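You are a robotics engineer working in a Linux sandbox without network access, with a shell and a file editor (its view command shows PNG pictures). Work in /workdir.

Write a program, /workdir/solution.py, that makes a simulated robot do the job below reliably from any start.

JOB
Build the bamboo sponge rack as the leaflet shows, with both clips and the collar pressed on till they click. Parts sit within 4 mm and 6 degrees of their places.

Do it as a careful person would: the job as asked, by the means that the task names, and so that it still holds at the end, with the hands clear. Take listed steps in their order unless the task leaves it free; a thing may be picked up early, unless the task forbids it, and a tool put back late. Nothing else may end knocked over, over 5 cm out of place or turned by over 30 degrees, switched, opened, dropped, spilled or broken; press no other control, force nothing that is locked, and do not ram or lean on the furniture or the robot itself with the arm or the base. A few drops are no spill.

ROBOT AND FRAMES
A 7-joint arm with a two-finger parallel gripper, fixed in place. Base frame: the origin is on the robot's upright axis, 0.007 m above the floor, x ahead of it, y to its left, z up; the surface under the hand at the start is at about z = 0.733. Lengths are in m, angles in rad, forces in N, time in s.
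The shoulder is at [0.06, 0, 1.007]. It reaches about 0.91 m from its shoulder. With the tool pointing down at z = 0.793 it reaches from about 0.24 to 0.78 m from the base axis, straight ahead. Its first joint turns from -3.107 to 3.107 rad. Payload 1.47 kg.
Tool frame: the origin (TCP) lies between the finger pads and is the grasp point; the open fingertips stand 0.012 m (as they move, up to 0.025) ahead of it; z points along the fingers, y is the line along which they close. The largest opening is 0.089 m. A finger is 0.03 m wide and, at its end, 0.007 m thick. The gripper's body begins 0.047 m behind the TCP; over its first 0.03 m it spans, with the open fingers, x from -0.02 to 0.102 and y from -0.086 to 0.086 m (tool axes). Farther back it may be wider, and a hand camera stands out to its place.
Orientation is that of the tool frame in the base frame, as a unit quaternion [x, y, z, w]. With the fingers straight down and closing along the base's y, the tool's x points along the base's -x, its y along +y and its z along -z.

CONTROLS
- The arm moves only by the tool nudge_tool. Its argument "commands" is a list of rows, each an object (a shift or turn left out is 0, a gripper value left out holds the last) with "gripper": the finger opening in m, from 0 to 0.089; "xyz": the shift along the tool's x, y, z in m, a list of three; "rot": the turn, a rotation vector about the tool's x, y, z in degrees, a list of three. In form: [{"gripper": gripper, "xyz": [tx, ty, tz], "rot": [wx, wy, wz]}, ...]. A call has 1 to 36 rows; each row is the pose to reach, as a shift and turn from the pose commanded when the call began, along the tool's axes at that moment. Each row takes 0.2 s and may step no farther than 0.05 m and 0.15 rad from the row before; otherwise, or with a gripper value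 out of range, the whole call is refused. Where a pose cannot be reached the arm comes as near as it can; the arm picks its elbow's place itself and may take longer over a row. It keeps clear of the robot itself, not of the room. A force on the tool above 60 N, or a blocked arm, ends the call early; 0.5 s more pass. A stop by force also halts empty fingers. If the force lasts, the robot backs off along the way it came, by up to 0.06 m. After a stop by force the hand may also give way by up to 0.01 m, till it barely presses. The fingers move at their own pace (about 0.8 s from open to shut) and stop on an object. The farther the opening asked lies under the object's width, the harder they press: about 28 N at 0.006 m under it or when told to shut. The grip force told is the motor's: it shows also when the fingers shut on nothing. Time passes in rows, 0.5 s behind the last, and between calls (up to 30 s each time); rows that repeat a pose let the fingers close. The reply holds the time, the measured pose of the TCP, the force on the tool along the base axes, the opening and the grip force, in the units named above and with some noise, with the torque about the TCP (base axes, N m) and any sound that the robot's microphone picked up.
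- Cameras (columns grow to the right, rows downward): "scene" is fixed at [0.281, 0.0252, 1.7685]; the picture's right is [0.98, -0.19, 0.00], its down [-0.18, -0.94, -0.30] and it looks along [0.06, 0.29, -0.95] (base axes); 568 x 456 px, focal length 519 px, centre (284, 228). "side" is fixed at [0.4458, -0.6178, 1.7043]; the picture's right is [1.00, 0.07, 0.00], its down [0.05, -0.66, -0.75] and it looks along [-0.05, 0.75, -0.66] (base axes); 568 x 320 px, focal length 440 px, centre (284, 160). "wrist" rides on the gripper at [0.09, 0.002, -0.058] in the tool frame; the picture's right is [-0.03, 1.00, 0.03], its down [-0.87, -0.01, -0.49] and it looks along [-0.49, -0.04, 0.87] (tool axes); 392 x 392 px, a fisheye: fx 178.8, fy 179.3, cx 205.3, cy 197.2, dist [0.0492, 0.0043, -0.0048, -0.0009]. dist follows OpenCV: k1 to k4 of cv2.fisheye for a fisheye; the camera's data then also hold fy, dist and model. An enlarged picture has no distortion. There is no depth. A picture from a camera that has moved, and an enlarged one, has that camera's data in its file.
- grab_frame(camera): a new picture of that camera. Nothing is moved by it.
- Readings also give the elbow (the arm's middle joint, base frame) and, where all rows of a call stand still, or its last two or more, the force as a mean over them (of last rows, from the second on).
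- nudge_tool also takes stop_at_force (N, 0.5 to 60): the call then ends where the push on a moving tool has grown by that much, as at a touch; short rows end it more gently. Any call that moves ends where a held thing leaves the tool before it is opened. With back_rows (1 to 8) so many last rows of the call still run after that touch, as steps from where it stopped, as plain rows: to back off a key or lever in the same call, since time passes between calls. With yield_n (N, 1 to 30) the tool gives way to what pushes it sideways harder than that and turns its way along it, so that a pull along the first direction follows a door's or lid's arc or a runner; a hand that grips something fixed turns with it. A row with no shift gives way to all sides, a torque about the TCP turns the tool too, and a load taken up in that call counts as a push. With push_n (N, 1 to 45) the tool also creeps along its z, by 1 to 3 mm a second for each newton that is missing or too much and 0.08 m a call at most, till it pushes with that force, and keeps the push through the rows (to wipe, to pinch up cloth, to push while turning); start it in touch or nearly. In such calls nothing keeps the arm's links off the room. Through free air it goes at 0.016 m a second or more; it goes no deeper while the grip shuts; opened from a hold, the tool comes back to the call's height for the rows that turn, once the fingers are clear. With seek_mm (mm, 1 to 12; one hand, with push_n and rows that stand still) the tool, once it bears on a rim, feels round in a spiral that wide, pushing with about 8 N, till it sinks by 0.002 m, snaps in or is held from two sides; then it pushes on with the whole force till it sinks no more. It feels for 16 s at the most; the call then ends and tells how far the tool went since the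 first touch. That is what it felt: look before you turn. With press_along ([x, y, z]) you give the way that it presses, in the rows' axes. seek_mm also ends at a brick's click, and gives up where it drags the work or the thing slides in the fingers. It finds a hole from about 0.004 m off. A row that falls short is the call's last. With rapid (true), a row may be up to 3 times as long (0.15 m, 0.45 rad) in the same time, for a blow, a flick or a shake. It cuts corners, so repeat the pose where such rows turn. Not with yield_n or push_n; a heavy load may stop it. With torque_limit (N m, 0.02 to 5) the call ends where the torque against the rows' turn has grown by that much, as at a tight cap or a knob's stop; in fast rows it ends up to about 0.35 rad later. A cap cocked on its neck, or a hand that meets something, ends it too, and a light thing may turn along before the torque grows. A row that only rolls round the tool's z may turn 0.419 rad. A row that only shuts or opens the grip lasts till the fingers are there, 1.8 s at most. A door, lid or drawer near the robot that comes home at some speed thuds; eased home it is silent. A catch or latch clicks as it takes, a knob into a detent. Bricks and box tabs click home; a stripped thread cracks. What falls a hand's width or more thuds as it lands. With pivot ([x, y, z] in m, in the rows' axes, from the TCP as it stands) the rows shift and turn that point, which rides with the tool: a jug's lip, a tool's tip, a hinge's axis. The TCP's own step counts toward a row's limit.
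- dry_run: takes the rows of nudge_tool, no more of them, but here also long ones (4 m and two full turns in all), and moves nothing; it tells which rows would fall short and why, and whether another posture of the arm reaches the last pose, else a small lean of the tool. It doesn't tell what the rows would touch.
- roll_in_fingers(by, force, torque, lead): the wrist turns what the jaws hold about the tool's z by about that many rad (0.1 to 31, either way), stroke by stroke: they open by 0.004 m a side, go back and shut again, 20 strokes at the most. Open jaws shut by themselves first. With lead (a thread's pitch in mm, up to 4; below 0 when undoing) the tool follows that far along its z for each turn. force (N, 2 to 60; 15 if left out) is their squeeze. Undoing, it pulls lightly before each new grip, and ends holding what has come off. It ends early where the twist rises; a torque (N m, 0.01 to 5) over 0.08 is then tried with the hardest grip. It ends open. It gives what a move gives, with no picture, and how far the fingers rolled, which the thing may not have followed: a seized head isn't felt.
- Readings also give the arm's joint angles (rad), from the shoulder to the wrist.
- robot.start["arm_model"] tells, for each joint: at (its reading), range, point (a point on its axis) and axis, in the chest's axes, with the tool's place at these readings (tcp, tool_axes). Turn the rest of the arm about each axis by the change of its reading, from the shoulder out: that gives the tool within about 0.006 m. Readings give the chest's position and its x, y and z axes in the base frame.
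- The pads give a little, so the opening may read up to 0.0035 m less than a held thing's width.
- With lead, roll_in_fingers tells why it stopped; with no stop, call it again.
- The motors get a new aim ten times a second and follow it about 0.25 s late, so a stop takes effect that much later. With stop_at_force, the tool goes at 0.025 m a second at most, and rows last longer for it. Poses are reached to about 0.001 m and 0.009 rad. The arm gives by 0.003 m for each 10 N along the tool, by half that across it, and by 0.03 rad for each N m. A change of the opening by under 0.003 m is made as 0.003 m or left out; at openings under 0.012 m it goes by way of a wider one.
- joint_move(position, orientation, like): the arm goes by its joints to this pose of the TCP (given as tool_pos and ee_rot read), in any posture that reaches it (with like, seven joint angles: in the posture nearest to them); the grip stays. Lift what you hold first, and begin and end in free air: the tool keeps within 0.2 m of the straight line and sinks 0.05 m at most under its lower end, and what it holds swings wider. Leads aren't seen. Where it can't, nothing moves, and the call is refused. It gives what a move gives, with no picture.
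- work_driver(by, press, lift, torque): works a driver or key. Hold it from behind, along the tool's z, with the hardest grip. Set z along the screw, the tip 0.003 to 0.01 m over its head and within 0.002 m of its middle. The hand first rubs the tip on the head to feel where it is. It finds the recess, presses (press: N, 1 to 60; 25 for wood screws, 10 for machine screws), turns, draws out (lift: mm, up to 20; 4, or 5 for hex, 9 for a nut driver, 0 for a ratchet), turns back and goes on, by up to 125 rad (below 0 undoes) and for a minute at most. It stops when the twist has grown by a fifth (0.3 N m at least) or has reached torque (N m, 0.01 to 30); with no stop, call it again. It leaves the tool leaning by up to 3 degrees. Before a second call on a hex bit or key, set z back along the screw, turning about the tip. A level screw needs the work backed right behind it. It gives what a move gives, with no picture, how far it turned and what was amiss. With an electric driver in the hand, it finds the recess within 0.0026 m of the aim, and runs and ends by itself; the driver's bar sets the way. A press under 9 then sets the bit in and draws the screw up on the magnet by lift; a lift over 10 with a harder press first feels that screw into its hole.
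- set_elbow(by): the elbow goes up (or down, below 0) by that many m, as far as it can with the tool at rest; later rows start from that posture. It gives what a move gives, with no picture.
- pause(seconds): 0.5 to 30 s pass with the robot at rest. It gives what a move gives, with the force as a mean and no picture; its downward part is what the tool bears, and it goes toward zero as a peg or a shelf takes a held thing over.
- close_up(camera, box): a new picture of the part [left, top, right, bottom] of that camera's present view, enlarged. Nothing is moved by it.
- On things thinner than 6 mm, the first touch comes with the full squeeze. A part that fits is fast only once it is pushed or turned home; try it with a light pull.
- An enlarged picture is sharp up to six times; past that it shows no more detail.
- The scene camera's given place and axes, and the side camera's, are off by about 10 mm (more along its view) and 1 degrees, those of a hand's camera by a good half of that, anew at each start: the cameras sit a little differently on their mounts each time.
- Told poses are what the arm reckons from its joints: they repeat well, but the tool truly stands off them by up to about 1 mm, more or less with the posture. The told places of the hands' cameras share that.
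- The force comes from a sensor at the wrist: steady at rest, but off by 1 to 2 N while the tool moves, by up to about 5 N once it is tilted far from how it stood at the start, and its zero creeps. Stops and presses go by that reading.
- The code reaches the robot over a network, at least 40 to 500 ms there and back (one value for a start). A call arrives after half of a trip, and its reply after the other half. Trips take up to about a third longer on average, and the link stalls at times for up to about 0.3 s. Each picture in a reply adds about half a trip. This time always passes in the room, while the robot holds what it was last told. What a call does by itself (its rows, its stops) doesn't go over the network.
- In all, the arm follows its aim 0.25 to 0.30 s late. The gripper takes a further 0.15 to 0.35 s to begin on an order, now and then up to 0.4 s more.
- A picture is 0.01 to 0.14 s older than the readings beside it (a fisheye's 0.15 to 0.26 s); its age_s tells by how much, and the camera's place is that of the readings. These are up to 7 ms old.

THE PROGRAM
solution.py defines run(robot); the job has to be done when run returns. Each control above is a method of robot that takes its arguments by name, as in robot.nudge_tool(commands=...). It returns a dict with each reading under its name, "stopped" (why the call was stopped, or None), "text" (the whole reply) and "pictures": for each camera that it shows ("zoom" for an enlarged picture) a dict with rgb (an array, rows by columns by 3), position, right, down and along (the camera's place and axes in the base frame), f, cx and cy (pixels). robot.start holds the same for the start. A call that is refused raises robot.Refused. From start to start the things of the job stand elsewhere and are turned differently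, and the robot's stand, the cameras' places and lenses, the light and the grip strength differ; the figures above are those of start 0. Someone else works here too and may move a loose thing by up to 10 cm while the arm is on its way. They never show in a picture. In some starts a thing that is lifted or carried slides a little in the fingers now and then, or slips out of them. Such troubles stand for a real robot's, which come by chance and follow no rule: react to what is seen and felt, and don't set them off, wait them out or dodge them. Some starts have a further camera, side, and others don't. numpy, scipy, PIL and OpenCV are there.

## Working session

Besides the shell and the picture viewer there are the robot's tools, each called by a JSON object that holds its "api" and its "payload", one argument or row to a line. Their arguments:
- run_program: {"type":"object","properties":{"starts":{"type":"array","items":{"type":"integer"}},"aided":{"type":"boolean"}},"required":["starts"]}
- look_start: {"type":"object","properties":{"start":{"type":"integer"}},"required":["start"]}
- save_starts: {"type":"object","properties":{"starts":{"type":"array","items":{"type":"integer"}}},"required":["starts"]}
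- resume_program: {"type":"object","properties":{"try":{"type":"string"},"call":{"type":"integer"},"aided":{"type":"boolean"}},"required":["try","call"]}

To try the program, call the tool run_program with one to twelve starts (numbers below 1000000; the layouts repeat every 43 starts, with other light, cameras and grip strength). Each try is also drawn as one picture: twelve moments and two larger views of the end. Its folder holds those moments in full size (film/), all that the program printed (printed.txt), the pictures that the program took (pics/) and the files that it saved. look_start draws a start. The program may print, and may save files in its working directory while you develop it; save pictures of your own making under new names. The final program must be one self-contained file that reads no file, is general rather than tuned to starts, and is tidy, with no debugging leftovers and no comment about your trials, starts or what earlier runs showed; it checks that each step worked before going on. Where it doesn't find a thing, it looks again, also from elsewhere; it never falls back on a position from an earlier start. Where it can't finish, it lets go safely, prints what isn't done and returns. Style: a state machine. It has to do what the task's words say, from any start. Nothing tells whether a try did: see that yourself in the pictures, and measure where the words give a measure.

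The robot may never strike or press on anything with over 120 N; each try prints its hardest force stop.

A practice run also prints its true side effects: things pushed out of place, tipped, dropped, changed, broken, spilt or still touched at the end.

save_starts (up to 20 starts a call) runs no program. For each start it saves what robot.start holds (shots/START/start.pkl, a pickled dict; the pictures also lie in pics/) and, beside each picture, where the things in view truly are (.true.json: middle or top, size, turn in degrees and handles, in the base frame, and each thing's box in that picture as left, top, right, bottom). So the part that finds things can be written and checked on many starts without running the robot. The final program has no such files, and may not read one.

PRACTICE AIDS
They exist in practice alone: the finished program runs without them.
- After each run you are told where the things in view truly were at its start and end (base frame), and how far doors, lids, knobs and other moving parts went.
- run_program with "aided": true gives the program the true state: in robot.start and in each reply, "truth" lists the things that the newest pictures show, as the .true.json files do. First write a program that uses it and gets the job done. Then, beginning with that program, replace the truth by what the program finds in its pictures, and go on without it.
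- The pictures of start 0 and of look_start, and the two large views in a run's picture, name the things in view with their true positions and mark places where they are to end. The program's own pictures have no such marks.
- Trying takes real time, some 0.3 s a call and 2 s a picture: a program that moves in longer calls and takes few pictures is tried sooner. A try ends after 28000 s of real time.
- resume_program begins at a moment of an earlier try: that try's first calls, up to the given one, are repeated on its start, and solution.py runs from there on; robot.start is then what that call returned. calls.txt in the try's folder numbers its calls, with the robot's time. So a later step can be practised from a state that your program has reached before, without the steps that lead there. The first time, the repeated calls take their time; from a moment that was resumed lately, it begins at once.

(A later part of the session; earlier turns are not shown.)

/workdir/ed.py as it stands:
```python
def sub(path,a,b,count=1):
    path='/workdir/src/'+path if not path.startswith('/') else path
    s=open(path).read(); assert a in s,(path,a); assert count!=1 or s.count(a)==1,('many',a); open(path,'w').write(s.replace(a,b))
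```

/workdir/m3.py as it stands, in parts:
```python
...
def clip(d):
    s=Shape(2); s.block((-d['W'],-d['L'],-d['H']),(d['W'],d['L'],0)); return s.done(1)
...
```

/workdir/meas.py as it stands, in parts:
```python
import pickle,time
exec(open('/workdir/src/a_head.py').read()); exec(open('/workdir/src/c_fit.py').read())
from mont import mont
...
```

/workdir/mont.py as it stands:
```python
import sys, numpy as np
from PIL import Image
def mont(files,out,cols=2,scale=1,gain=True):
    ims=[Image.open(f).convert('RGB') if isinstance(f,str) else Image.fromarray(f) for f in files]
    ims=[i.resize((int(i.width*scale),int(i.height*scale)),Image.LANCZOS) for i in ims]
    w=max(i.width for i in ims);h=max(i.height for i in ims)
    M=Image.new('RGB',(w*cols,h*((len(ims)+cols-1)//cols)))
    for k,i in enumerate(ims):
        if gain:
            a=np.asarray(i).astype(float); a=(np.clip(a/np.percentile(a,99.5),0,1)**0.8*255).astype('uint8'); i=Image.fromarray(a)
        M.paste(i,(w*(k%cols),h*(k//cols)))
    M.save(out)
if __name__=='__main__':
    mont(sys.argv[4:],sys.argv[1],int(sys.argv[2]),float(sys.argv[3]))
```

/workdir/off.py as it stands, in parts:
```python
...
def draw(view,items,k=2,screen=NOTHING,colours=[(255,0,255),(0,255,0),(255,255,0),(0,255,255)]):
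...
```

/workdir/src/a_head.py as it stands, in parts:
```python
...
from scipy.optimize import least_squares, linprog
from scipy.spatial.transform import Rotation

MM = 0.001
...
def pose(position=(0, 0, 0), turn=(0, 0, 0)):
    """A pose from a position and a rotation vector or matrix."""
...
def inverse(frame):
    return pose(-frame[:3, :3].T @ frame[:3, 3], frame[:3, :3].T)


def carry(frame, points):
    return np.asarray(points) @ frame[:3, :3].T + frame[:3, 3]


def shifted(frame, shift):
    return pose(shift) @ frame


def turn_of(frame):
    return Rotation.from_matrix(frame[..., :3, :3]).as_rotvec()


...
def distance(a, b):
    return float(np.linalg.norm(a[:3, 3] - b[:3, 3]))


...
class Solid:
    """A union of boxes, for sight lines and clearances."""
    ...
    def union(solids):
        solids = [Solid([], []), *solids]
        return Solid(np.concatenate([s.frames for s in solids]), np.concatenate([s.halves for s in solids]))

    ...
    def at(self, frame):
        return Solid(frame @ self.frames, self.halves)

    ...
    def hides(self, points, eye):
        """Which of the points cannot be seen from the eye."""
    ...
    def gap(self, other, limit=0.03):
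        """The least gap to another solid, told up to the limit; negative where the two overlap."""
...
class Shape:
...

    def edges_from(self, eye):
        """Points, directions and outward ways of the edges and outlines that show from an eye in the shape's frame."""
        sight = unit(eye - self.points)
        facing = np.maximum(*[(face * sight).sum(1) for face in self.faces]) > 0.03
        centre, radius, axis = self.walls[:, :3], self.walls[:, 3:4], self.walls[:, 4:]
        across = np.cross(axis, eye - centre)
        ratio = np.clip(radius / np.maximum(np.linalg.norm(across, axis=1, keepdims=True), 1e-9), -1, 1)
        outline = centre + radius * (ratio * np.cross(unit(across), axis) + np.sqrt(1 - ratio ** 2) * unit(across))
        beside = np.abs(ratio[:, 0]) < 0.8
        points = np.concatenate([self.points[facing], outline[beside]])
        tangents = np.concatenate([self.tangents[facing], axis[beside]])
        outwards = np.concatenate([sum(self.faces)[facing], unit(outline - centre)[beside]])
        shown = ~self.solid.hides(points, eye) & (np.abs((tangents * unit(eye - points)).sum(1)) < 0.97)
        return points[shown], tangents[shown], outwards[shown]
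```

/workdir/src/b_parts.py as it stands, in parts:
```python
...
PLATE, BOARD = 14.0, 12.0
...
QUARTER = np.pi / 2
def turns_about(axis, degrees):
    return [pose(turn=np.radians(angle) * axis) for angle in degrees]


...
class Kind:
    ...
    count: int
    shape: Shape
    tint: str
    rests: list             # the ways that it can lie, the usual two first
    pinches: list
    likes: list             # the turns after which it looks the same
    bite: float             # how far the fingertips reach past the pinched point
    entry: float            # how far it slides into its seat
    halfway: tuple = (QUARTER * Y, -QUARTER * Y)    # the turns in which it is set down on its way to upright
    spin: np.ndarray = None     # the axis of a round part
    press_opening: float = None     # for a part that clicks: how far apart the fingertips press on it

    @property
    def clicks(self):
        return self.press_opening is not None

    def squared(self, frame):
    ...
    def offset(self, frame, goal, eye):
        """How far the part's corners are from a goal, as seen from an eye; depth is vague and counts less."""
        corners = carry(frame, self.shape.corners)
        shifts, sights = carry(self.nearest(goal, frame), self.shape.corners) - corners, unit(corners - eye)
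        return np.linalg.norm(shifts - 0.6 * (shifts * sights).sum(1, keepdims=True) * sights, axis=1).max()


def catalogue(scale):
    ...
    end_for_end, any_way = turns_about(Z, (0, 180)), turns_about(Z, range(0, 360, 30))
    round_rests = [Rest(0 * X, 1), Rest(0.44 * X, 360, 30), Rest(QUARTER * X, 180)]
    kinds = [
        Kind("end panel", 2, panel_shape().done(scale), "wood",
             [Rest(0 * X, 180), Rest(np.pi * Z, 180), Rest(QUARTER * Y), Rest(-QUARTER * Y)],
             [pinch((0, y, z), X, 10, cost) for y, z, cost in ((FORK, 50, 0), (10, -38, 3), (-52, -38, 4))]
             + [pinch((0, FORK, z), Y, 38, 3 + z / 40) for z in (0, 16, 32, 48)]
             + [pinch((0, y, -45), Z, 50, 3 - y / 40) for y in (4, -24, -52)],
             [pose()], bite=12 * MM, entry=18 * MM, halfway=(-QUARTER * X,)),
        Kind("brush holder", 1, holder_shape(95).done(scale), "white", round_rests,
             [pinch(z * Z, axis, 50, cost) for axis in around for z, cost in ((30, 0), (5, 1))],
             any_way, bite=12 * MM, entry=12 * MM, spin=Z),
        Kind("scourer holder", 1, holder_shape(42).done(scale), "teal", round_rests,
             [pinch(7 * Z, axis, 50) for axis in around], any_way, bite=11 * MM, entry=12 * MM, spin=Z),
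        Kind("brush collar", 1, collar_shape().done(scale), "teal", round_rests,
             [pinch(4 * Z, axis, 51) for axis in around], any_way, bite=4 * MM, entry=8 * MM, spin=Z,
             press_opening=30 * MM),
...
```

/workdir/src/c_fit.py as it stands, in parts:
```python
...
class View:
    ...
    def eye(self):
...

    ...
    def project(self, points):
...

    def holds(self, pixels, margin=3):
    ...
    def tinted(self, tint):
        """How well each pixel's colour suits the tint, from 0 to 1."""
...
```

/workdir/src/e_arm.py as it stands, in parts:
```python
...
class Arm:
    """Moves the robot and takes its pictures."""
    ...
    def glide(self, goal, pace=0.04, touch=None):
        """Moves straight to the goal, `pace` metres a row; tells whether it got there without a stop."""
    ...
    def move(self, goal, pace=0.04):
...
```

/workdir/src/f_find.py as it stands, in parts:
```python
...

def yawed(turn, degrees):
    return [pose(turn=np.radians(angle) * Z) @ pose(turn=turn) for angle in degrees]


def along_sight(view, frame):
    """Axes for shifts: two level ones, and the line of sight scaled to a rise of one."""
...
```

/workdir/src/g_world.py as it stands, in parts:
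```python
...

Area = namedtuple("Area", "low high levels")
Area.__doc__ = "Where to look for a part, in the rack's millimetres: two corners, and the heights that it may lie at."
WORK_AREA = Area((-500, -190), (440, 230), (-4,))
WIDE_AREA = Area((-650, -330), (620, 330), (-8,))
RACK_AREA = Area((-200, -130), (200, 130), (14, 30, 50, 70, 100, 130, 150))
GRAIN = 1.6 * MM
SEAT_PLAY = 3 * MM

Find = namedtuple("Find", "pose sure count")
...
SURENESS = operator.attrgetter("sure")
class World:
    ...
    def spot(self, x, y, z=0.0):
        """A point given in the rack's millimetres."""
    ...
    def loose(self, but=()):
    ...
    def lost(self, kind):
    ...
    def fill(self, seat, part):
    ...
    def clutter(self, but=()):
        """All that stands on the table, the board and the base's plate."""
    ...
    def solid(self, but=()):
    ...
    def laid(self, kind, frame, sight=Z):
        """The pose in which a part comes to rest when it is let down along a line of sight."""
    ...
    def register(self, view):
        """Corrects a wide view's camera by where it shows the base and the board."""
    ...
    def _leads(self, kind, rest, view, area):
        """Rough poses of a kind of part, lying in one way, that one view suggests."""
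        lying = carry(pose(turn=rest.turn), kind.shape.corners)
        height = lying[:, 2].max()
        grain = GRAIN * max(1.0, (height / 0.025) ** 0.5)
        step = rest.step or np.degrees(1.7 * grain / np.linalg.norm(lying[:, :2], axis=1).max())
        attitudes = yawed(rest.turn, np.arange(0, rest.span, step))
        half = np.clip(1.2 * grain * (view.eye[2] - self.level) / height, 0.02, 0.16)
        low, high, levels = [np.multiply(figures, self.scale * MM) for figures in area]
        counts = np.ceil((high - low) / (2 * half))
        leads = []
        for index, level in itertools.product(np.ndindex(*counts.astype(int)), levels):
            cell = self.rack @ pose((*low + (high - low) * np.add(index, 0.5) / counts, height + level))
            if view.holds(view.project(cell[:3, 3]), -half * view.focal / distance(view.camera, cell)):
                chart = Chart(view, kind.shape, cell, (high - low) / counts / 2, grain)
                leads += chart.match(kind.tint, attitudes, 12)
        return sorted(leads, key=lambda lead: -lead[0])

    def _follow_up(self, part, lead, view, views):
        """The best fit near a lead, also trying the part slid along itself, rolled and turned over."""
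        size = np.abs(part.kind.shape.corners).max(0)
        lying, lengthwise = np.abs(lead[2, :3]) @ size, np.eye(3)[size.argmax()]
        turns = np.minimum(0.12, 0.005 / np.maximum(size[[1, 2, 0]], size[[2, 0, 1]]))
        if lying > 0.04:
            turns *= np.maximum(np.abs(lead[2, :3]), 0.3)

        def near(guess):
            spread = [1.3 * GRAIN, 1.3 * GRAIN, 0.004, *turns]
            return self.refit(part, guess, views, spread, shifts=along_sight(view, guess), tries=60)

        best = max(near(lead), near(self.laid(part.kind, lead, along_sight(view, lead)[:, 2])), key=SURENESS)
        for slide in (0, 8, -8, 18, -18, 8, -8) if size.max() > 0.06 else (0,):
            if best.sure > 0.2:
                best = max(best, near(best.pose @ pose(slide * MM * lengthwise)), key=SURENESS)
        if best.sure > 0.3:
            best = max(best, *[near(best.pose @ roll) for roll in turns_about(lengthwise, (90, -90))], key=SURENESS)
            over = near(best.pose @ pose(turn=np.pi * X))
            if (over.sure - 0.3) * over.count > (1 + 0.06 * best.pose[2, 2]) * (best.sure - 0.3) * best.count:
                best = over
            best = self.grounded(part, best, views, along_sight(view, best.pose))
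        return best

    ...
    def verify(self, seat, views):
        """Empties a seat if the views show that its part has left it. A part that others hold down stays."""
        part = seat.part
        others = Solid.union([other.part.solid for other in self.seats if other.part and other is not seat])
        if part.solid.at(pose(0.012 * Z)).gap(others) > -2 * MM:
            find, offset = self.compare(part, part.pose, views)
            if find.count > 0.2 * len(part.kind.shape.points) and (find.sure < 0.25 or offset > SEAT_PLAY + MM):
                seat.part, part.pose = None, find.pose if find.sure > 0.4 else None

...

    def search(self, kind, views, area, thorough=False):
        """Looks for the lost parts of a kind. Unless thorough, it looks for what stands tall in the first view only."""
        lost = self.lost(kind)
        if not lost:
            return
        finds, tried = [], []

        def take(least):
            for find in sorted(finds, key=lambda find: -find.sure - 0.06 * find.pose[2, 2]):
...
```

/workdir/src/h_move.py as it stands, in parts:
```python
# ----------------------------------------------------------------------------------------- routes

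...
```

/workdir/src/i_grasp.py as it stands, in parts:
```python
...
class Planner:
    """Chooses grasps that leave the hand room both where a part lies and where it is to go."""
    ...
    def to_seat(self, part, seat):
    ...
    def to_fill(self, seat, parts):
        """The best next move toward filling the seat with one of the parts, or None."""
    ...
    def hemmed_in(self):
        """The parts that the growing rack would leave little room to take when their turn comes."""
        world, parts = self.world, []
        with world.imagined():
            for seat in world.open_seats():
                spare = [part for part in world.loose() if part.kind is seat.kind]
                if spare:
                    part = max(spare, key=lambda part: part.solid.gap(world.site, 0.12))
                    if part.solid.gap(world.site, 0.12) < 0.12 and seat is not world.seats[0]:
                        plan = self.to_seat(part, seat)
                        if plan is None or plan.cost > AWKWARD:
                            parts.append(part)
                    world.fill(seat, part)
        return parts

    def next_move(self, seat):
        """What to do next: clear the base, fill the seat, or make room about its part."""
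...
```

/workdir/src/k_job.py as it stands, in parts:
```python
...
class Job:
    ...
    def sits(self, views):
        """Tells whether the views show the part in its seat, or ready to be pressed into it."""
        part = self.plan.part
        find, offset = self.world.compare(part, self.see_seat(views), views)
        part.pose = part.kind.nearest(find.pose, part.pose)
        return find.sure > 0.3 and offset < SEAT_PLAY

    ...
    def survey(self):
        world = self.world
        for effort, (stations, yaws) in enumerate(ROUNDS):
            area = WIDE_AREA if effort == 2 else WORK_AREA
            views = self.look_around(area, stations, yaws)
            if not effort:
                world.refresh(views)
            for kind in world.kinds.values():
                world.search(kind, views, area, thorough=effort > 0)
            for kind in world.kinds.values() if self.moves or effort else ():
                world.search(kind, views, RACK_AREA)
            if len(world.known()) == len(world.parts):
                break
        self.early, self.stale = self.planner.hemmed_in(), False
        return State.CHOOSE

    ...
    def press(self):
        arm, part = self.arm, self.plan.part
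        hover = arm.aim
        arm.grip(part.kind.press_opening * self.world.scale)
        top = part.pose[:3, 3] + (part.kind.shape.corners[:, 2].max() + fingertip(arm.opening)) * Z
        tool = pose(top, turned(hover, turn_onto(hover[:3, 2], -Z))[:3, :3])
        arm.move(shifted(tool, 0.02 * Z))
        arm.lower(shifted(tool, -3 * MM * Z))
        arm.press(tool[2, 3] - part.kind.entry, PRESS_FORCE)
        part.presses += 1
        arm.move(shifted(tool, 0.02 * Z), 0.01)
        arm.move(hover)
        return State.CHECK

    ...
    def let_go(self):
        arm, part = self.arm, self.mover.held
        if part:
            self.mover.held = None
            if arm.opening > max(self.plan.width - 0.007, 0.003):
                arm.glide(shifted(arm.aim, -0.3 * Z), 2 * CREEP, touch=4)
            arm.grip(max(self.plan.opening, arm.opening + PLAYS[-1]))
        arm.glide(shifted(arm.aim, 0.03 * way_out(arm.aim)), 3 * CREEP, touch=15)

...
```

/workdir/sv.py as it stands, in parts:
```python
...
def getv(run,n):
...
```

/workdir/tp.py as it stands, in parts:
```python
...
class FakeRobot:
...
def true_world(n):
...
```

```bash
cd /workdir && n=$(grep -n "left the tool" runs/019_start10/log.txt | head -1 | cut -d: -f1); head -$n runs/019_start10/log.txt | grep PLAN | tail -1 | cut -c1-160; sed -n "$((n-5)),$((n+3))p" runs/019_start10/log.txt | sed 's/  */ /g' | cut -c1-170; echo; awk '/PLAN brush holder/,/== RELEASE/' runs/021_start0/log.txt | sed 's/  */ /g' | cut -c1-130 | sed -n '1p;10,26p'; echo; grep -B1 "sits" runs/021_start0/log.txt | grep verify | sed 's/  */ /g' | cut -c1-120
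```

```text
   PLAN brush collar seat 11 cost 0.5 from [ 361.2 -110.     8.9] to [108.6  41.5 106.3] w 49 open 65/65 lean [0. 0.] tcp [-0.   0.  22.6]
 t 850.6 at [109.8 41.9 142. ] F [-1.8 -1.3 12.8] w 28.8 
 t 852.2 at [109.7 41.7 141.9] F [-1.8 -0.7 17.3] w 29.1 
 t 853.9 at [109.8 41.4 141.8] F [-1. -0.5 20.4] w 29.6 
 t 855.5 at [109.7 41.3 141.7] F [-1.4 -1. 23.9] w 29.6 
 t 858.0 at [110.5 38.7 140.3] F [-5. -3.7 28.8] w 25.9 ['heard: snap']
 t 859.8 at [110.3 38.8 141. ] F [ 0.2 0.5 -0.1] w 29.1 STOP stopped in row 5: the held thing left the tool 
 t 860.8 at [110.5 38.6 141.1] F [ 0. 0.2 -0.6] w 29.1 
 TROUBLE
== RECOVER real 995 sim 860.8

 PLAN brush holder seat 10 cost 0.1 from [309.5 107.5 46.1] to [109.4 41.9 59.9] w 49 open 65 lean [0.1 0.1] tcp [-0. 0. 40.]
== GRASP real 586 sim 667.5
 t 669.3 at [311. 104.7 131.4] F [-0.7 0.2 -0.8] w 65.2 
 t 673.5 at [310.6 104.9 85.7] F [-0.6 0.1 -0.6] w 64.8 
 t 675.6 at [310.6 105. 85.9] F [-0.6 0.2 -0.4] w 48.4 
 t 678.2 at [311.4 104.9 115.8] F [-0.9 0.5 -1.3] w 48.4 
== CARRY real 593 sim 678.2
 t 679.2 at [311. 104.6 120.7] F [-1.2 0.1 -1. ] w 48.4 
 t 680.8 at [108.5 41.2 136.9] F [-1.1 0. -1.2] w 48.4 
== INSERT real 595 sim 680.8
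 t 682.0 at [109.4 41.8 137.3] F [-0.8 0.3 -1.1] w 48.4 
 view 90 wrist (392, 392)
 hold sure [0.22, 0.54] n 211 change [ 1.6 0.1 16.7][-0.2 0.2 -0. ]
 locate sure 0.43 n 161 off [0.4 1.1 1. ][-0. 0. 0.1] part-seat [-1.2 -0.3 19.6][ 0.2 -0.1 -0. ]
 t 683.8 at [111. 42. 133.7] F [-1.2 0.3 -0.9] w 48.4 
 view 91 wrist (392, 392)
 hold sure [0.67] n 209 change [-1.3 -0. 2.1][ 0. -0.1 0. ]
 locate sure 0.41 n 355 off [-0.2 -0.5 0.4][ 0.2 -0.4 -0.1] part-seat [ 1.7 0.8 14.6][-0.1 0.2 0. ]

 verify end panel sure 0.75/0.75 n 234 offset 2.3 off [0.2 1.2 1.8][-0.5 0.1 0.1]
 verify end panel sure 0.71/0.72 n 257 offset 3.0 off [0.3 1.7 1.4][-1.1 0.3 0. ]
 verify end panel sure 0.72/0.72 n 259 offset 1.8 off [0.3 1. 0.7][-0.7 0.3 0. ]
 verify end panel sure 0.72/0.72 n 259 offset 1.7 off [0.3 0.9 0.6][-0.6 0.3 0. ]
 verify end panel sure 0.74/0.74 n 235 offset 0.8 off [0. 0.3 0.7][-0. -0. 0.2]
 verify end panel sure 0.72/0.72 n 257 offset 1.0 off [0.2 0.4 0.5][-0.5 -0. 0.2]
 verify slat sure 0.81/0.79 n 116 offset 1.9 off [-0.2 0.6 0.8][-0. 0.6 0. ]
 verify slat sure 0.87/0.87 n 142 offset 0.4 off [-0.1 0.3 -0.1][-0. 0.1 -0. ]
 verify slat sure 0.82/0.77 n 104 offset 1.7 off [-0.3 0.2 0.8][ 0. 0.5 -0.1]
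 verify slat sure 0.85/0.85 n 142 offset 0.7 off [-0.5 0.1 -0.2][-0. 0.2 -0.1]
 verify slat sure 0.92/0.92 n 79 offset 0.4 off [-0.1 -0. 0.1][-0. 0.2 0.1]
 verify slat sure 0.88/0.88 n 119 offset 0.4 off [-0.1 -0.2 0.1][0. 0.2 0. ]
 verify slat sure 0.83/0.82 n 116 offset 0.7 off [ 0. 0.5 -0.2][-0.1 0.2 0. ]
 verify slat sure 0.87/0.87 n 142 offset 0.6 off [-0.6 0.2 0.1][ 0. -0.1 -0. ]
 verify cloth rail sure 0.74/0.74 n 142 offset 0.8 off [-0.4 0.6 0.3][-0. -0.1 0. ]
 verify cloth rail sure 0.65/0.65 n 170 offset 0.5 off [-0.5 0.2 0.1][ 0. -0. 0.]
 verify rail clip sure 0.16/0.72 n 87 offset 6.0 off [-1.4 1.2 6.1][-0.2 -0.4 0.5]
 verify rail clip sure 0.69/0.69 n 88 offset 1.4 off [-0.8 -0.1 1.1][ 0.2 0. -0.1]
 verify rail clip sure 0.80/0.82 n 103 offset 0.9 off [-0.2 0.2 1.1][ 0. -0.2 -0. ]
 verify rail clip sure 0.60/0.63 n 59 offset 1.5 off [0.1 0.3 1.7][-0.4 -0.1 -0.1]
 verify rail clip sure 0.77/0.75 n 89 offset 1.0 off [ 0.1 -0. 1.2][-0.4 0. 0. ]
 verify scourer holder sure 0.59/0.60 n 138 offset 0.8 off [-0.4 0.4 -1.1][ 0.2 0.4 -0. ]
 verify scourer holder sure 0.69/0.68 n 148 offset 1.1 off [-0.1 -0.3 -1.2][ 0.6 0.3 -0. ]
 verify brush holder sure 0.62/0.62 n 181 offset 1.0 off [ 0.2 -0. -0.8][-0.6 -0.4 0. ]
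 verify brush holder sure 0.82/0.82 n 191 offset 1.0 off [ 0.4 0.7 -0.2][0. 0.4 0. ]
 verify brush collar sure 0.74/0.74 n 175 offset 1.0 off [0.4 0.5 0.7][ 0. 0. -0.]
 verify brush collar sure 0.82/0.82 n 183 offset 0.7 off [0.4 0.1 0.3][-0. -0.5 0. ]
```

```bash
cd /workdir && python3 - <<'E'
from ed import sub
sub('f_find.py','''def yawed(turn, degrees):''','''class Traces:
    """How far each spot of a view is, for each direction, from an edge of a tint that nothing known accounts for."""

    CELL = 2 * MM

    def __init__(self, view, tint, known, screen, level):
        self.view, self.front = view, inverse(view.camera).astype(np.float32)
        self.cell = self.CELL * view.focal * view.camera[2, 2] / (level - view.eye[2])
        du, dv = view.slopes
        rise = np.sqrt((du ** 2 + dv ** 2).sum(2))
        crest = (rise > 2.5 * view.faint) & (rise > 0.8 * cv2.dilate(rise, np.ones((3, 3))))
        rows, columns = np.nonzero(crest & (cv2.dilate(view.tinted(tint), np.ones((5, 5))) > 0.5))
        du, dv, pixels = du[rows, columns], dv[rows, columns], np.c_[columns, rows]
        double = np.arctan2(2 * (du * dv).sum(1), (du ** 2 - dv ** 2).sum(1))
        rays = np.c_[(pixels - view.centre) / view.focal, np.ones(len(pixels))] @ view.camera[:3, :3].T
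        ground = view.eye + rays * (level - view.eye[2]) / np.minimum(rays[:, 2:], -0.1)
        strange = KDTree(view.project(known)).query(pixels)[0] > 1 + 0.9 * self.cell
        strange &= ~Solid.union([screen, view.blind]).hides(ground, view.eye)
        columns, rows = (pixels / self.cell).astype(int).T + 1
        self.far = np.ones((12, *(np.divide(rise.shape, self.cell).astype(int) + 3)), np.float32)
        for k, layer in enumerate(self.far):
            some = strange & (np.cos(double - k * np.pi / 6) > 0.88)
            layer[rows[some], columns[some]] = 0
            layer[1:-1, 1:-1] = self.CELL * cv2.distanceTransform(layer[1:-1, 1:-1].astype(np.uint8), cv2.DIST_L2, 3)

    def score(self, shape, some, poses, width):
        """For each pose, the share of some of the shape's edge points that lie within about a width of such edges."""
        frames = self.front @ poses
        turns, shifts = frames[:, :3, :3], frames[:, :3, 3:]
        points, tangents, *faces = np.float32([shape.points, shape.tangents, *shape.faces])[:, some].transpose(0, 2, 1)
        (x, y, z), (dx, dy, dz) = (turns @ points + shifts).swapaxes(0, 1), (turns @ tangents).swapaxes(0, 1)
        facing = np.minimum(*[(turns * shifts).sum(1) @ face + (face * points).sum(0) for face in faces]) < 0
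        bins = np.rint(np.arctan2(dx * z - x * dz, y * dz - dy * z) * (12 / np.pi)).astype(np.int16) % 12
        columns, rows = [np.clip((side / z * self.view.focal + middle) / self.cell + 1, 0, size - 1).astype(np.int16)
                         for side, middle, size in zip((x, y), self.view.centre.tolist(), self.far.shape[:0:-1])]
        return (facing / (1 + (np.minimum(self.far[bins, rows, columns], 1) / width) ** 2)).sum(1) / (facing.sum(1) + 1)


def rummage(shape, traces, spots):
    """Poses of a shape near the spots, in any attitude, that account for the traces; the best come first."""
    random = np.random.default_rng(0)
    some = random.permutation(len(shape.points))[:48]
    size = np.abs(shape.corners).max(0)
    levers = np.hypot(size[[1, 2, 0]], size[[2, 0, 1]])

    def poses_of(positions, turns):
        poses = np.tile(np.eye(4, dtype=np.float32), (len(positions), 1, 1))
        poses[:, :3, :3], poses[:, :3, 3] = turns.as_matrix(), positions
        return poses

    def score(poses, width):
        return sum(trace.score(shape, some, poses, float(width)) for trace in traces)

    wide = 0.002 + 0.08 * shape.radius
    for width in (2 * wide, wide):
        spots = random.choice(spots, 40000) + random.normal(0, width, (40000, 3))
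        poses = poses_of(spots, Rotation.random(len(spots), random))
        poses = poses[np.argsort(-score(poses, width))[:2000]]
        spots = poses[:, :3, 3]
    for width, count in zip(np.geomspace(wide, Traces.CELL, 40), np.geomspace(2000, 100, 40).astype(int)):
        steps = random.normal(0, width, (count, 10000 // count, 6)) * random.integers(0, 2, (count, 10000 // count, 6))
        steps[:, 0] = 0
        turns = Rotation.from_rotvec(steps[..., 3:].reshape(-1, 3) / levers)
        pivots = random.choice(shape.points, len(turns))
        moves = poses_of(steps[..., :3].reshape(-1, 3) + pivots - turns.apply(pivots), turns)
        trials = poses[:count, None] @ moves.reshape(count, -1, 4, 4)
        scores = score(trials.reshape(-1, 4, 4), width).reshape(count, -1)
        poses = trials[np.arange(count), scores.argmax(1)][np.argsort(-scores.max(1))]
    while len(poses):
        yield pose(poses[0, :3, 3], turn_of(poses[0]))
        apart = np.linalg.norm(poses[:, :3, 3] - poses[0, :3, 3], axis=1)
        poses = poses[apart + np.abs(np.abs(poses[0, :3, :3].T @ poses[:, :3, :3]) @ size - size).max(1) > 1.5 * wide]


def yawed(turn, degrees):''')
sub('a_head.py',"from scipy.spatial.transform","from scipy.spatial import KDTree\nfrom scipy.spatial.transform")
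sub('g_world.py','''    def _follow_up(self, part, lead, view, views):''','''    def _odd_leads(self, kind, views, area):
        """Rough poses of a kind of part that may lie on or lean against other things."""
        things = [(self.base, self.rack), (self.board, self.rack), *[(p.kind.shape, p.pose) for p in self.known()]]
        traces = []
        for view in views:
            known = []
            for shape, frame in things:
                points, tangents, _ = shape.edges_from(carry(inverse(frame), view.eye))
                known += [carry(frame, points + k * shape.step * MM / 3 * tangents) for k in (-1, 0, 1)]
            traces.append(Traces(view, kind.tint, np.concatenate(known), self.leaflet, self.level))
        x, y = np.random.default_rng(0).uniform(area.low, area.high, (20000, 2)).T
        z = np.random.default_rng(1).triangular(-BOARD, 0, 130, len(x))
        return rummage(kind.shape, traces, carry(self.rack, np.c_[x, y, z] * self.scale * MM))

    def _follow_up(self, part, lead, view, views):''')
E
cat > t19.py <<'E'
"""t19.py RUN world_view 'views' [part indices]: any-attitude search on logged views"""
import os; os.environ['OMP_NUM_THREADS']=os.environ['OPENBLAS_NUM_THREADS']='1'
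from sv import *
cv2.setNumThreads(1)
def test(run,wn,vn,idx=None,pic=False):
    _,_,w=getv(run,wn); vs=[getv(run,n)[0] for n in vn]; out=run+':'
    for v in vs: w.register(v)
    for i in idx or (0,2,3,4,5,7,8,11):
        p=w.parts[i]; true,p.pose=p.pose,None; t=time.time(); L=list(itertools.islice(w._odd_leads(p.kind,vs,WORK_AREA),6)); t1=time.time()-t; F=[]
        for l in L:
            F.append(w._follow_up(p,l,vs[0],vs))
            if F[-1].sure>.57 and -.003<p.kind.shape.solid.at(F[-1].pose).gap(w.solid())<.006: break
        F=[f if -.003<p.kind.shape.solid.at(f.pose).gap(w.solid())<.006 else f._replace(sure=-f.sure) for f in F]; b=max(F,key=SURENESS)
        ok='?' if true is None else 'ok' if p.kind.offset(b.pose,true,vs[0].eye)<.004 else 'BAD'
        out+=f' {p.kind.name[-6:]} {ok} {b.sure:.2f}#{len(F)}'+(f" {(inverse(w.rack)@b.pose)[:3,3]*1e3} up {b.pose[2,:3]}" if ok=='?' else '')+f' {t1:.0f}s;'
        if pic: mont([draw(v,[(p.kind.shape,b.pose,1)]+[(p.kind.shape,l,0) for l in L[:3]],500/max(v.rgb.shape)) for v in vs if v.holds(v.project(b.pose[:3,3]))][:3],'/tmp/m.png',3,1,False)
        p.pose=true
    return out
if __name__=='__main__':
    print(test(sys.argv[1],int(sys.argv[2]),list(map(int,sys.argv[3].split())),list(map(int,sys.argv[4:])),True))
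E
python3 t19.py 021_start16 34 "19 20 21 22" 1 & python3 t19.py 019_start10 13 "9 10 11 12"; wait
```

```text
021_start16:  panel ? -0.07#6 [216.37  33.72  19.88] up [-0.81  0.34 -0.49] 3s;
019_start10:  panel ok 0.66#1 3s; holder BAD -0.14#6 4s; holder ok 0.84#1 3s; collar ok 0.79#1 3s; l clip BAD 0.61#1 3s; slat ok 0.73#5 3s; slat ok 0.75#1 4s; h rail BAD -0.21#6 4s;
```

```bash
cd /workdir && cat > t20.py <<'E'
from sv import *
import off
run,wn,vn,i=sys.argv[1],int(sys.argv[2]),list(map(int,sys.argv[3].split())),int(sys.argv[4])
_,_,w=getv(run,wn); vs=[getv(run,n)[0] for n in vn]
for v in vs: w.register(v)
p=w.parts[i]; true,p.pose=p.pose,None; T=[]; old=off.rummage
off.rummage=lambda sh,tr,sp:(T.extend(tr),old(sh,tr,sp))[1]
L=list(itertools.islice(w._odd_leads(p.kind,vs,WORK_AREA),4))
for l in L+([true] if true is not None else []): print((inverse(w.rack)@l)[:3,3]*1e3,l[2,:3],np.array([t.score(p.kind.shape,slice(None),np.float32([l]),.002)[0] for t in T]))
ims=[]
for t in T:
    k=380/max(t.view.rgb.shape); im=draw(t.view,[],k)//2; m=cv2.resize((t.far.min(0)==0)[1:-2,1:-2].astype('float32'),im.shape[1::-1],interpolation=cv2.INTER_AREA)>.3; im[m]=(0,255,0); ims.append(im)
mont(ims,'/tmp/m.png',4,1,False)
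E
python3 t20.py 019_start10 13 "9 10 11 12" 2; python3 t20.py 019_start10 13 "9 10 11 12" 11; python3 t20.py 021_start16 34 "19 20 21 22" 1
```

```text
[130.53 161.84 -12.28] [-0.87  0.31  0.38] [0.92 0.   0.75 0.54]
[113.11 106.3   13.15] [-0.66 -0.7   0.26] [0.54 0.   0.68 0.7 ]
[108.47 161.73  -3.08] [0.8  0.46 0.38] [0.83 0.   0.75 0.52]
[118.03 155.45   8.38] [-0.23 -0.89  0.39] [0.9  0.   0.8  0.39]
[358.1    9.38  46.43] [-0. -0.  1.] [0.93 0.   0.   0.97]
[-94.65   0.38  15.31] [-0.19  0.93 -0.31] [0.83 0.46 0.4  0.  ]
[-207.92   -6.39   -6.98] [ 0.29  0.85 -0.43] [0.79 0.48 0.37 0.  ]
[-206.89  -27.58   -5.52] [ 0.31  0.64 -0.7 ] [0.77 0.52 0.36 0.  ]
[-30.44 -32.18 -28.73] [ 0.1   0.93 -0.35] [0.55 0.22 0.65 0.15]
[-372.13  117.8     4.67] [-0.03 -0.    1.  ] [0.57 0.5  0.   0.  ]
[216.02  15.94 -79.23] [-0.47  0.88  0.09] [0.29 0.   0.41 0.4 ]
[221.07  54.3  -64.69] [-0.5   0.18 -0.85] [0.31 0.   0.5  0.38]
[210.57  57.86 -39.95] [ 0.49 -0.85  0.19] [0.39 0.   0.53 0.27]
[204.55  50.1  -13.34] [ 0.48 -0.04 -0.88] [0.41 0.   0.45 0.36]
```

View /tmp/m.png

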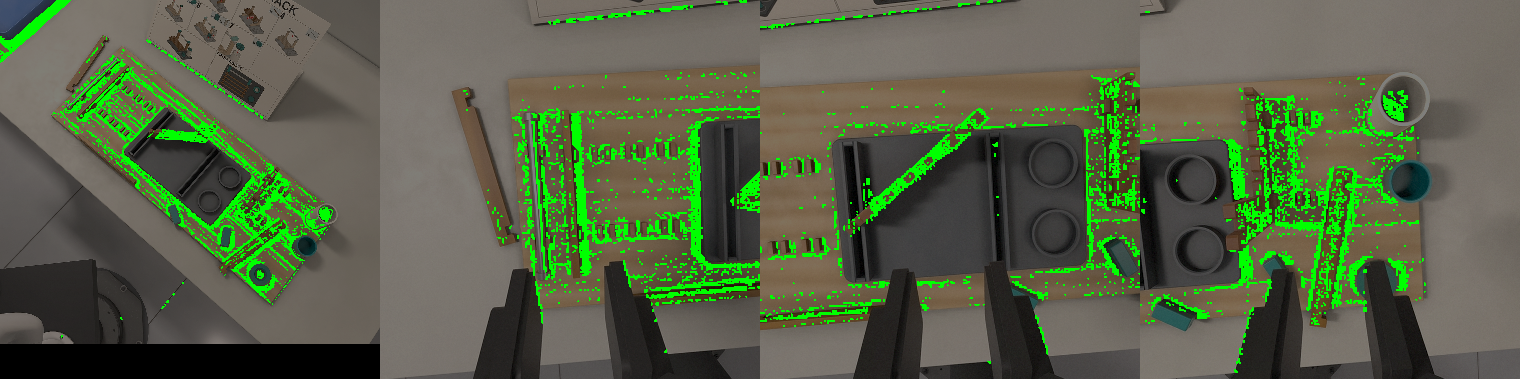

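```bash
cd /workdir && python3 - <<'E'
from ed import sub
sub('f_find.py','''        du, dv = view.slopes
        rise = np.sqrt((du ** 2 + dv ** 2).sum(2))
        crest = (rise > 2.5 * view.faint) & (rise > 0.8 * cv2.dilate(rise, np.ones((3, 3))))
''','''        du, dv = [slope - cv2.GaussianBlur(slope, (0, 0), 3) for slope in view.slopes]
        rise = np.sqrt((du ** 2 + dv ** 2).sum(2))
        crest = (rise > 0.02 + 2 * view.faint) & (rise > 0.7 * cv2.dilate(rise, np.ones((7, 7))))
''')
sub('f_find.py','''        return sum(trace.score(shape, some, poses, float(width)) for trace in traces)
''','''        sunk = np.maximum(floor - poses[:, 2, 3] - (poses[:, 2, :3] @ shape.points[some].T).min(1), 0)
        return sum(trace.score(shape, some, poses, float(width)) ** 2 for trace in traces) - 20 * sunk
''')
sub('f_find.py',"def rummage(shape, traces, spots):","def rummage(shape, traces, spots, floor):")
sub('g_world.py',"* self.scale * MM))\n\n    def _follow_up","* self.scale * MM), self.table)\n\n    def _follow_up")
sub('/workdir/t20.py',"lambda sh,tr,sp:(T.extend(tr),old(sh,tr,sp))","lambda sh,tr,*a:(T.extend(tr),old(sh,tr,*a))")
E
python3 t19.py 021_start16 34 "19 20 21 22" 1 & python3 t19.py 019_start10 13 "9 10 11 12"; wait; python3 t20.py 021_start16 34 "19 20 21" 1
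```

```text
021_start16:  panel ? 0.67#2 [-51.97  33.53  88.25] up [-0.09 -0.13  0.99] 3s;
019_start10:  panel ok 0.67#1 4s; holder ok 0.88#1 3s; holder ok 0.84#1 3s; collar ok 0.79#1 3s; l clip BAD 0.61#1 3s; slat ok 0.73#1 3s; slat ok 0.75#1 3s; h rail BAD 0.26#6 4s;
[-40.81  42.59  83.24] [-0.1  -0.04  0.99] [0.34 0.01 0.61]
[-49.56  35.19  90.04] [-0.11 -0.21  0.97] [0.36 0.04 0.67]
[-55.68  31.5   85.99] [-0.09  0.02  1.  ] [0.4  0.03 0.59]
[-35.11  47.02  79.99] [ 0.08 -0.99  0.06] [0.25 0.02 0.73]
```

View /tmp/m.png

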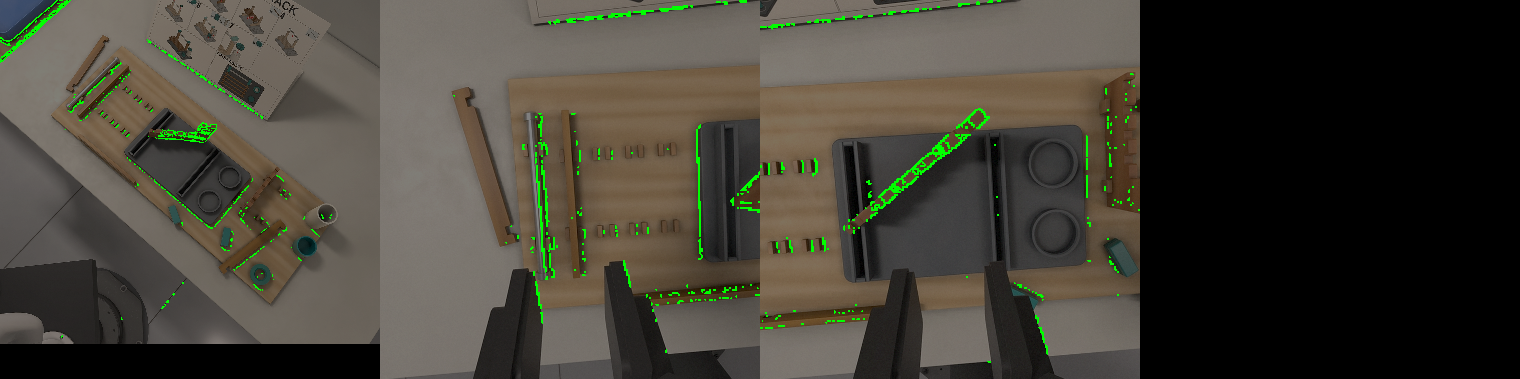

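```bash
cd /workdir && python3 - <<'E'
from ed import sub
s=open('/workdir/src/f_find.py').read()
a=s.index('    def score(self, shape, some, poses, width):'); b=s.index('def rummage(')
s=s[:a]+'''    def score(self, samples, poses, width):
        """For each pose, the share of a shape's edge samples that lie within about a width of such edges."""
        (points, tangents, *faces), radii = samples
        turns, shifts = np.split(self.front[:3] @ poses, [3], axis=2)
        (x, y, z), (dx, dy, dz) = (turns @ points + shifts).swapaxes(0, 1), (turns @ tangents).swapaxes(0, 1)
        facing = np.minimum(*[(turns * shifts).sum(1) @ face + (face * points).sum(0) for face in faces]) <= 0
        normal = np.arctan2(dx * z - x * dz, y * dz - dy * z)
        sides = x + radii * np.cos(normal), y + radii * np.sin(normal)
        columns, rows = [np.clip((side / z * self.view.focal + middle) / self.cell + 1, 0, size - 1).astype(np.int16)
                         for side, middle, size in zip(sides, self.view.centre.tolist(), self.far.shape[:0:-1])]
        far = np.minimum(self.far[np.rint(normal * (12 / np.pi)).astype(np.int16) % 12, rows, columns], 1)
        return (facing / (1 + (far / width) ** 2)).sum(1) / (facing.sum(1) + 1)


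'''+s[b:]
open('/workdir/src/f_find.py','w').write(s)
sub('f_find.py','''    some = random.permutation(len(shape.points))[:48]
    size = np.abs''','''    samples = shape.samples(48)
    size = np.abs''')
sub('f_find.py',"(poses[:, 2, :3] @ shape.points[some].T)","(poses[:, 2, :3] @ shape.skin[:50].T)")
sub('f_find.py',"trace.score(shape, some, poses, float(width))","trace.score(samples, poses, float(width))")
sub('a_head.py','''    def edges_from(self, eye):''','''    def samples(self, count):
        """Some edge points with their directions and faces, and for those on a round wall's axis, its radius."""
        walls = np.pad(self.walls[:, [0, 1, 2, 4, 5, 6]], ((0, 0), (0, 6)))
        rows = np.concatenate([np.hstack([self.points, self.tangents, *self.faces]), walls])
        radii = np.append(np.zeros(len(self.points)), self.walls[:, 3])
        some = np.random.default_rng(0).permutation(len(rows))[:count]
        return np.float32(rows[some]).T.reshape(4, 3, -1), np.float32(radii[some])

    def edges_from(self, eye):''')
sub('/workdir/t20.py',"t.score(p.kind.shape,slice(None),","t.score(p.kind.shape.samples(200),")
sub('/workdir/t19.py',"if ok=='?' else '')+f' {t1:.0f}s;'","if ok!='ok' else '')+';'")
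E
(python3 t19.py 019_start18 13 "9 10 11 12"; python3 t19.py 021_start16 14 "9 10 11 12" 1 2 3 4 5 6 7 8 9 10 11) & (python3 t19.py 019_start10 13 "9 10 11 12"; python3 t19.py 021_start0 13 "9 10 11 12"); wait
```

```text
019_start18:  panel ok 0.57#1; holder ok 0.73#1; holder ok 0.81#1; collar ok 0.79#1; l clip ok 0.81#1; slat ok 0.71#1; slat ok 0.66#1; h rail ok 0.64#1;
019_start10:  panel ok 0.67#1; holder ok 0.88#1; holder ok 0.84#1; collar ok 0.79#1; l clip BAD 0.61#1 [ -43.61 -126.96    8.12] up [-1.  0. -0.]; slat ok 0.73#1; slat ok 0.75#1; h rail ok 0.69#1;
021_start0:  panel ok 0.60#1; holder ok 0.81#4; holder ok 0.77#1; collar ok 0.70#1; l clip ok 0.78#3; slat ok 0.71#1; slat ok 0.74#1; h rail ok 0.48#4;
021_start16:  panel ok 0.66#1; holder BAD 0.51#6 [342.17 111.33  47.49] up [-0.36 -0.    0.93]; holder ok 0.80#1; collar ok 0.80#1; l clip BAD 0.51#1 [192.74 -80.66   7.89] up [ 1.  0. -0.]; l clip BAD 0.58#1 [  61.96 -120.82    7.7 ] up [-1.  0. -0.]; slat ok 0.65#1; slat ok 0.70#1; slat ok 0.65#1; slat ok 0.71#1; h rail ok 0.57#3;
```

```bash
cd /workdir && python3 - <<'E'
from ed import sub
s=open('/workdir/src/g_world.py').read()
a=s.index('    def search(self, kind, views, area, thorough=False):'); b=s.index('# ----------------------------------------------------------------------------------------- routes') if 'routes' in s else len(s)
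s=s[:a]+'''    def _accept(self, kind, finds, least):
        """Gives lost parts the surest of the finds that rest on something and overlap nothing."""
        for find in sorted(finds, key=lambda find: -find.sure - 0.06 * find.pose[2, 2]):
            if self.lost(kind) and find.sure > least:
                resting = -0.003 < kind.shape.solid.at(find.pose).gap(self.solid()) < 0.006
                if resting and all(distance(find.pose, part.pose) > 0.005 for part in self.known()):
                    self.lost(kind)[0].pose = find.pose

    def _pursue(self, kind, leads, view, views):
        """Follows up the first few leads that are not inside something; gives what was found."""
        finds, tried, most = [], [], 3 + 3 * len(self.lost(kind))
        for lead in leads:
            body = kind.shape.solid.at(shifted(lead, 0.004 * along_sight(view, lead)[:, 2]))
            if body.gap(self.solid()) > -0.008 and sum(body.gap(other) < -0.004 for other in tried) < 3:
                tried.append(body)
                finds.append(self._follow_up(self.lost(kind)[0], lead, view, views))
                self._accept(kind, finds[-1:], SURE)
            if not self.lost(kind) or len(tried) == most:
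                break
        return finds

    def search(self, views, area):
        """Looks for the lost parts: first as they lie on level ground, then in any attitude."""
        finds = {kind: [] for kind in self.kinds.values()}
        for kind in finds:
            for rest, view in itertools.product(kind.rests, views):
                tall = carry(pose(turn=rest.turn), kind.shape.corners)[:, 2].max() > 0.03
                if self.lost(kind) and (view is views[0] or not tall):
                    finds[kind] += self._pursue(kind, self._leads(kind, rest, view, area), view, views)
        for kind in finds:
            if self.lost(kind):
                finds[kind] += self._pursue(kind, self._odd_leads(kind, views, area), views[0], views)
        for least, kind in itertools.product((0.52, 0.47, LIKELY), finds):
            self._accept(kind, finds[kind], least)


'''+s[b:]
open('/workdir/src/g_world.py','w').write(s)
sub('g_world.py','''Area = namedtuple("Area", "low high levels")
Area.__doc__ = "Where to look for a part, in the rack's millimetres: two corners, and the heights that it may lie at."
WORK_AREA = Area((-500, -190), (440, 230), (-4,))
WIDE_AREA = Area((-650, -330), (620, 330), (-8,))
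RACK_AREA = Area((-200, -130), (200, 130), (14, 30, 50, 70, 100, 130, 150))
GRAIN = 1.6 * MM
SEAT_PLAY = 3 * MM
''','''Area = namedtuple("Area", "low high")
Area.__doc__ = "Two corners of a part of the table, in the rack's millimetres."
WORK_AREA = Area((-500, -190), (440, 230))
WIDE_AREA = Area((-650, -330), (620, 330))
RACK_AREA = Area((-200, -130), (200, 130))
GRAIN = 1.6 * MM
SURE, LIKELY = 0.57, 0.42       # a find that ends the search; one that will do if none is better
''')
sub('g_world.py','''        low, high, levels = [np.multiply(figures, self.scale * MM) for figures in area]
''','''        low, high = np.multiply(area, self.scale * MM)
''')
sub('g_world.py','''        for index, level in itertools.product(np.ndindex(*counts.astype(int)), levels):
            cell = self.rack @ pose((*low + (high - low) * np.add(index, 0.5) / counts, height + level))''','''        for index in np.ndindex(*counts.astype(int)):
            cell = self.rack @ pose((*low + (high - low) * np.add(index, 0.5) / counts, height - 4 * MM))''')
sub('g_world.py','''        return sorted(leads, key=lambda lead: -lead[0])

    def _odd''','''        return [lead for _, lead in sorted(leads, key=lambda lead: -lead[0])]

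    def _odd''')
sub('g_world.py','''        best = max(near(lead), near(self.laid''','''        def either_way(find):
            both = find, near(find.pose @ pose(turn=np.pi * X))
            return max(both, key=lambda way: (way.sure - 0.3) * way.count * (1 + 0.03 * way.pose[2, 2]))

        best = max(near(lead), near(self.laid''')
sub('g_world.py','''            best = max(best, *[near(best.pose @ roll) for roll in turns_about(lengthwise, (90, -90))], key=SURENESS)
            over = near(best.pose @ pose(turn=np.pi * X))
            if (over.sure - 0.3) * over.count > (1 + 0.06 * best.pose[2, 2]) * (best.sure - 0.3) * best.count:
                best = over
''','''            rolled = near(best.pose @ pose(turn=QUARTER * lengthwise))
            best = max(either_way(best), either_way(rolled) if rolled.sure > 0.3 else rolled, key=SURENESS)
''')
sub('g_world.py',"offset > SEAT_PLAY + MM","offset > part.kind.play + MM")
sub('k_job.py',"offset < SEAT_PLAY","offset < part.kind.play")
sub('b_parts.py','''    halfway: tuple =''','''    play: float = 3 * MM    # how far off its seat it may look
    halfway: tuple =''')
sub('b_parts.py',"entry=18 * MM, halfway=","entry=18 * MM, play=4.5 * MM, halfway=")
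sub('k_job.py','''            for kind in world.kinds.values():
                world.search(kind, views, area, thorough=effort > 0)
            for kind in world.kinds.values() if self.moves or effort else ():
                world.search(kind, views, RACK_AREA)
''','''            world.search(views, area)
''')
sub('k_job.py','''        arm.move(shifted(tool, 0.02 * Z), 0.01)
''','''        arm.glide(shifted(tool, 0.02 * Z), 0.01)
''')
sub('k_job.py','''        if part:
            self.mover.held = None
''','''        if part:
            self.mover.held = part.pose = None
''')
sub('i_grasp.py','''                        plan = self.to_seat(part, seat)
                        if plan is None or''','''                        plan = self.to_fill(seat, [part])
                        if plan is None or''')
E
cat > tq.py <<'E'
"""offline planner test on fallen parts: tq.py [seat indices]"""
from tp import *
ATT={'up':0*X,'down':np.pi*X,'+X':QUARTER*X,'-X':-QUARTER*X,'+Y':QUARTER*Y,'-Y':-QUARTER*Y}
CASES={0:['+Y','-Y','-X'],1:['+Y','-Y'],3:['up','down','+X'],6:['up'],8:['up','down','+Y','+X'],9:['down','+X'],10:['down','+X'],11:['up','down','+X']}
def case(a):
    si,att=a; res=[]
    for k in range(int(os.environ.get('N',6))):
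        rng=np.random.default_rng(k+100*si); s,W=true_world([1,4,6,7,9,12,0,3][k%8]); arm=Arm(FakeRobot(s)); P=Planner(arm,W)
        for seat in W.seats[:si]: W.fill(seat,[p for p in W.parts if p.kind is seat.kind and p not in [q.part for q in W.seats]][0])
        seat=W.seats[si]; part=[p for p in W.loose() if p.kind is seat.kind][0]; part.pose=None
        for p in W.loose():
            if p.kind is part.kind: p.pose=None
        while True:
            xy=rng.uniform((-200,-130),(200,130)); T=W.laid(part.kind,pose(W.spot(*xy,60),rng.uniform(0,6.3)*Z)@pose(turn=ATT[att]))
            for _ in range(20 if si<7 else 0):
                if part.kind.shape.solid.at(T).gap(W.clutter())<0: T=shifted(T,MM*Z)
            if part.kind.shape.solid.at(T).gap(W.clutter())>0: break
        part.pose=T; o=''
        for _ in range(5):
            x=P.next_move(seat)
            if not x: break
            o+=f"{x.cost:.0f}{'' if x.part is part else 'o'},"; x.part.pose=x.goal
            if x.seat: break
        res.append(o[:-1] if x and x.seat else o+f'FAIL({xy[0]:.0f},{xy[1]:.0f})')
    return f'{seat.kind.name} {si} {att}: '+' | '.join(res)
if __name__=='__main__':
    from multiprocessing import Pool
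    with Pool(2) as p:
        for o in p.imap(case,[(s,a) for s in (list(map(int,sys.argv[1:])) or CASES) for a in CASES[s]]): print(o,flush=True)
E
timeout 560 python3 tq.py
```

```text
end panel 0 +Y: 10 | 6,9 | 7 | 8 | 10 | 9
end panel 0 -Y: 8 | 8 | 7 | 9 | 8 | 9,7
end panel 0 -X: 4 | 5 | 4 | 4 | 6 | 4
end panel 1 +Y: 11 | 13 | 10,11 | 10,8 | 9,1 | 11
end panel 1 -Y: 8 | 6 | 9 | 8 | 9 | 7
slat 3 up: 11 | 1 | 3 | 3 | 6 | 1
slat 3 down: 15,13 | 5,13 | 5,13 | 3,6,13 | 3o,FAIL(25,104) | 7,14
slat 3 +X: 14,13 | 5,13 | 5,14 | 3,7,13 | 10,13 | 7,13
cloth rail 6 up: 2 | 0 | 2 | 0 | 0 | 2
rail clip 8 up: 3 | 5 | 3 | FAIL(18,2) | FAIL(-67,-55) | 1
rail clip 8 down: 2,0,0,0,0,FAIL(-64,-127) | 5,9,10 | 2,0,0,0,0,FAIL(199,-24) | FAIL(18,2) | FAIL(-67,-55) | 1,10,10
rail clip 8 +Y: 7 | 4,7 | 16 | FAIL(18,2) | FAIL(-67,-55) | 10
rail clip 8 +X: 1,8 | FAIL(-167,-52) | 12 | 1,18 | FAIL(-107,-82) | 19
scourer holder 9 down: 4,7 | 11,10 | 11,7 | 0,5,6 | 2,4,6 | 10,6
scourer holder 9 +X: 6 | 0,0,6 | 7 | 6 | 8 | 1,5
brush holder 10 down: FAIL(-87,66) | 5,7 | 1,4,7 | FAIL(-9,56) | 5,4 | 8,5
brush holder 10 +X: 6 | 6 | 4 | 0,5 | 2,5 | 6
brush collar 11 up: 1 | FAIL(1,43) | 1 | FAIL(-55,-5) | 1 | FAIL(-35,70)
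brush collar 11 down: 8,6 | FAIL(1,43) | 13,8 | FAIL(-55,-5) | 9,6 | FAIL(-35,70)
brush collar 11 +X: 6 | 10 | 6 | 6,6 | 6 | FAIL(-35,70)
```

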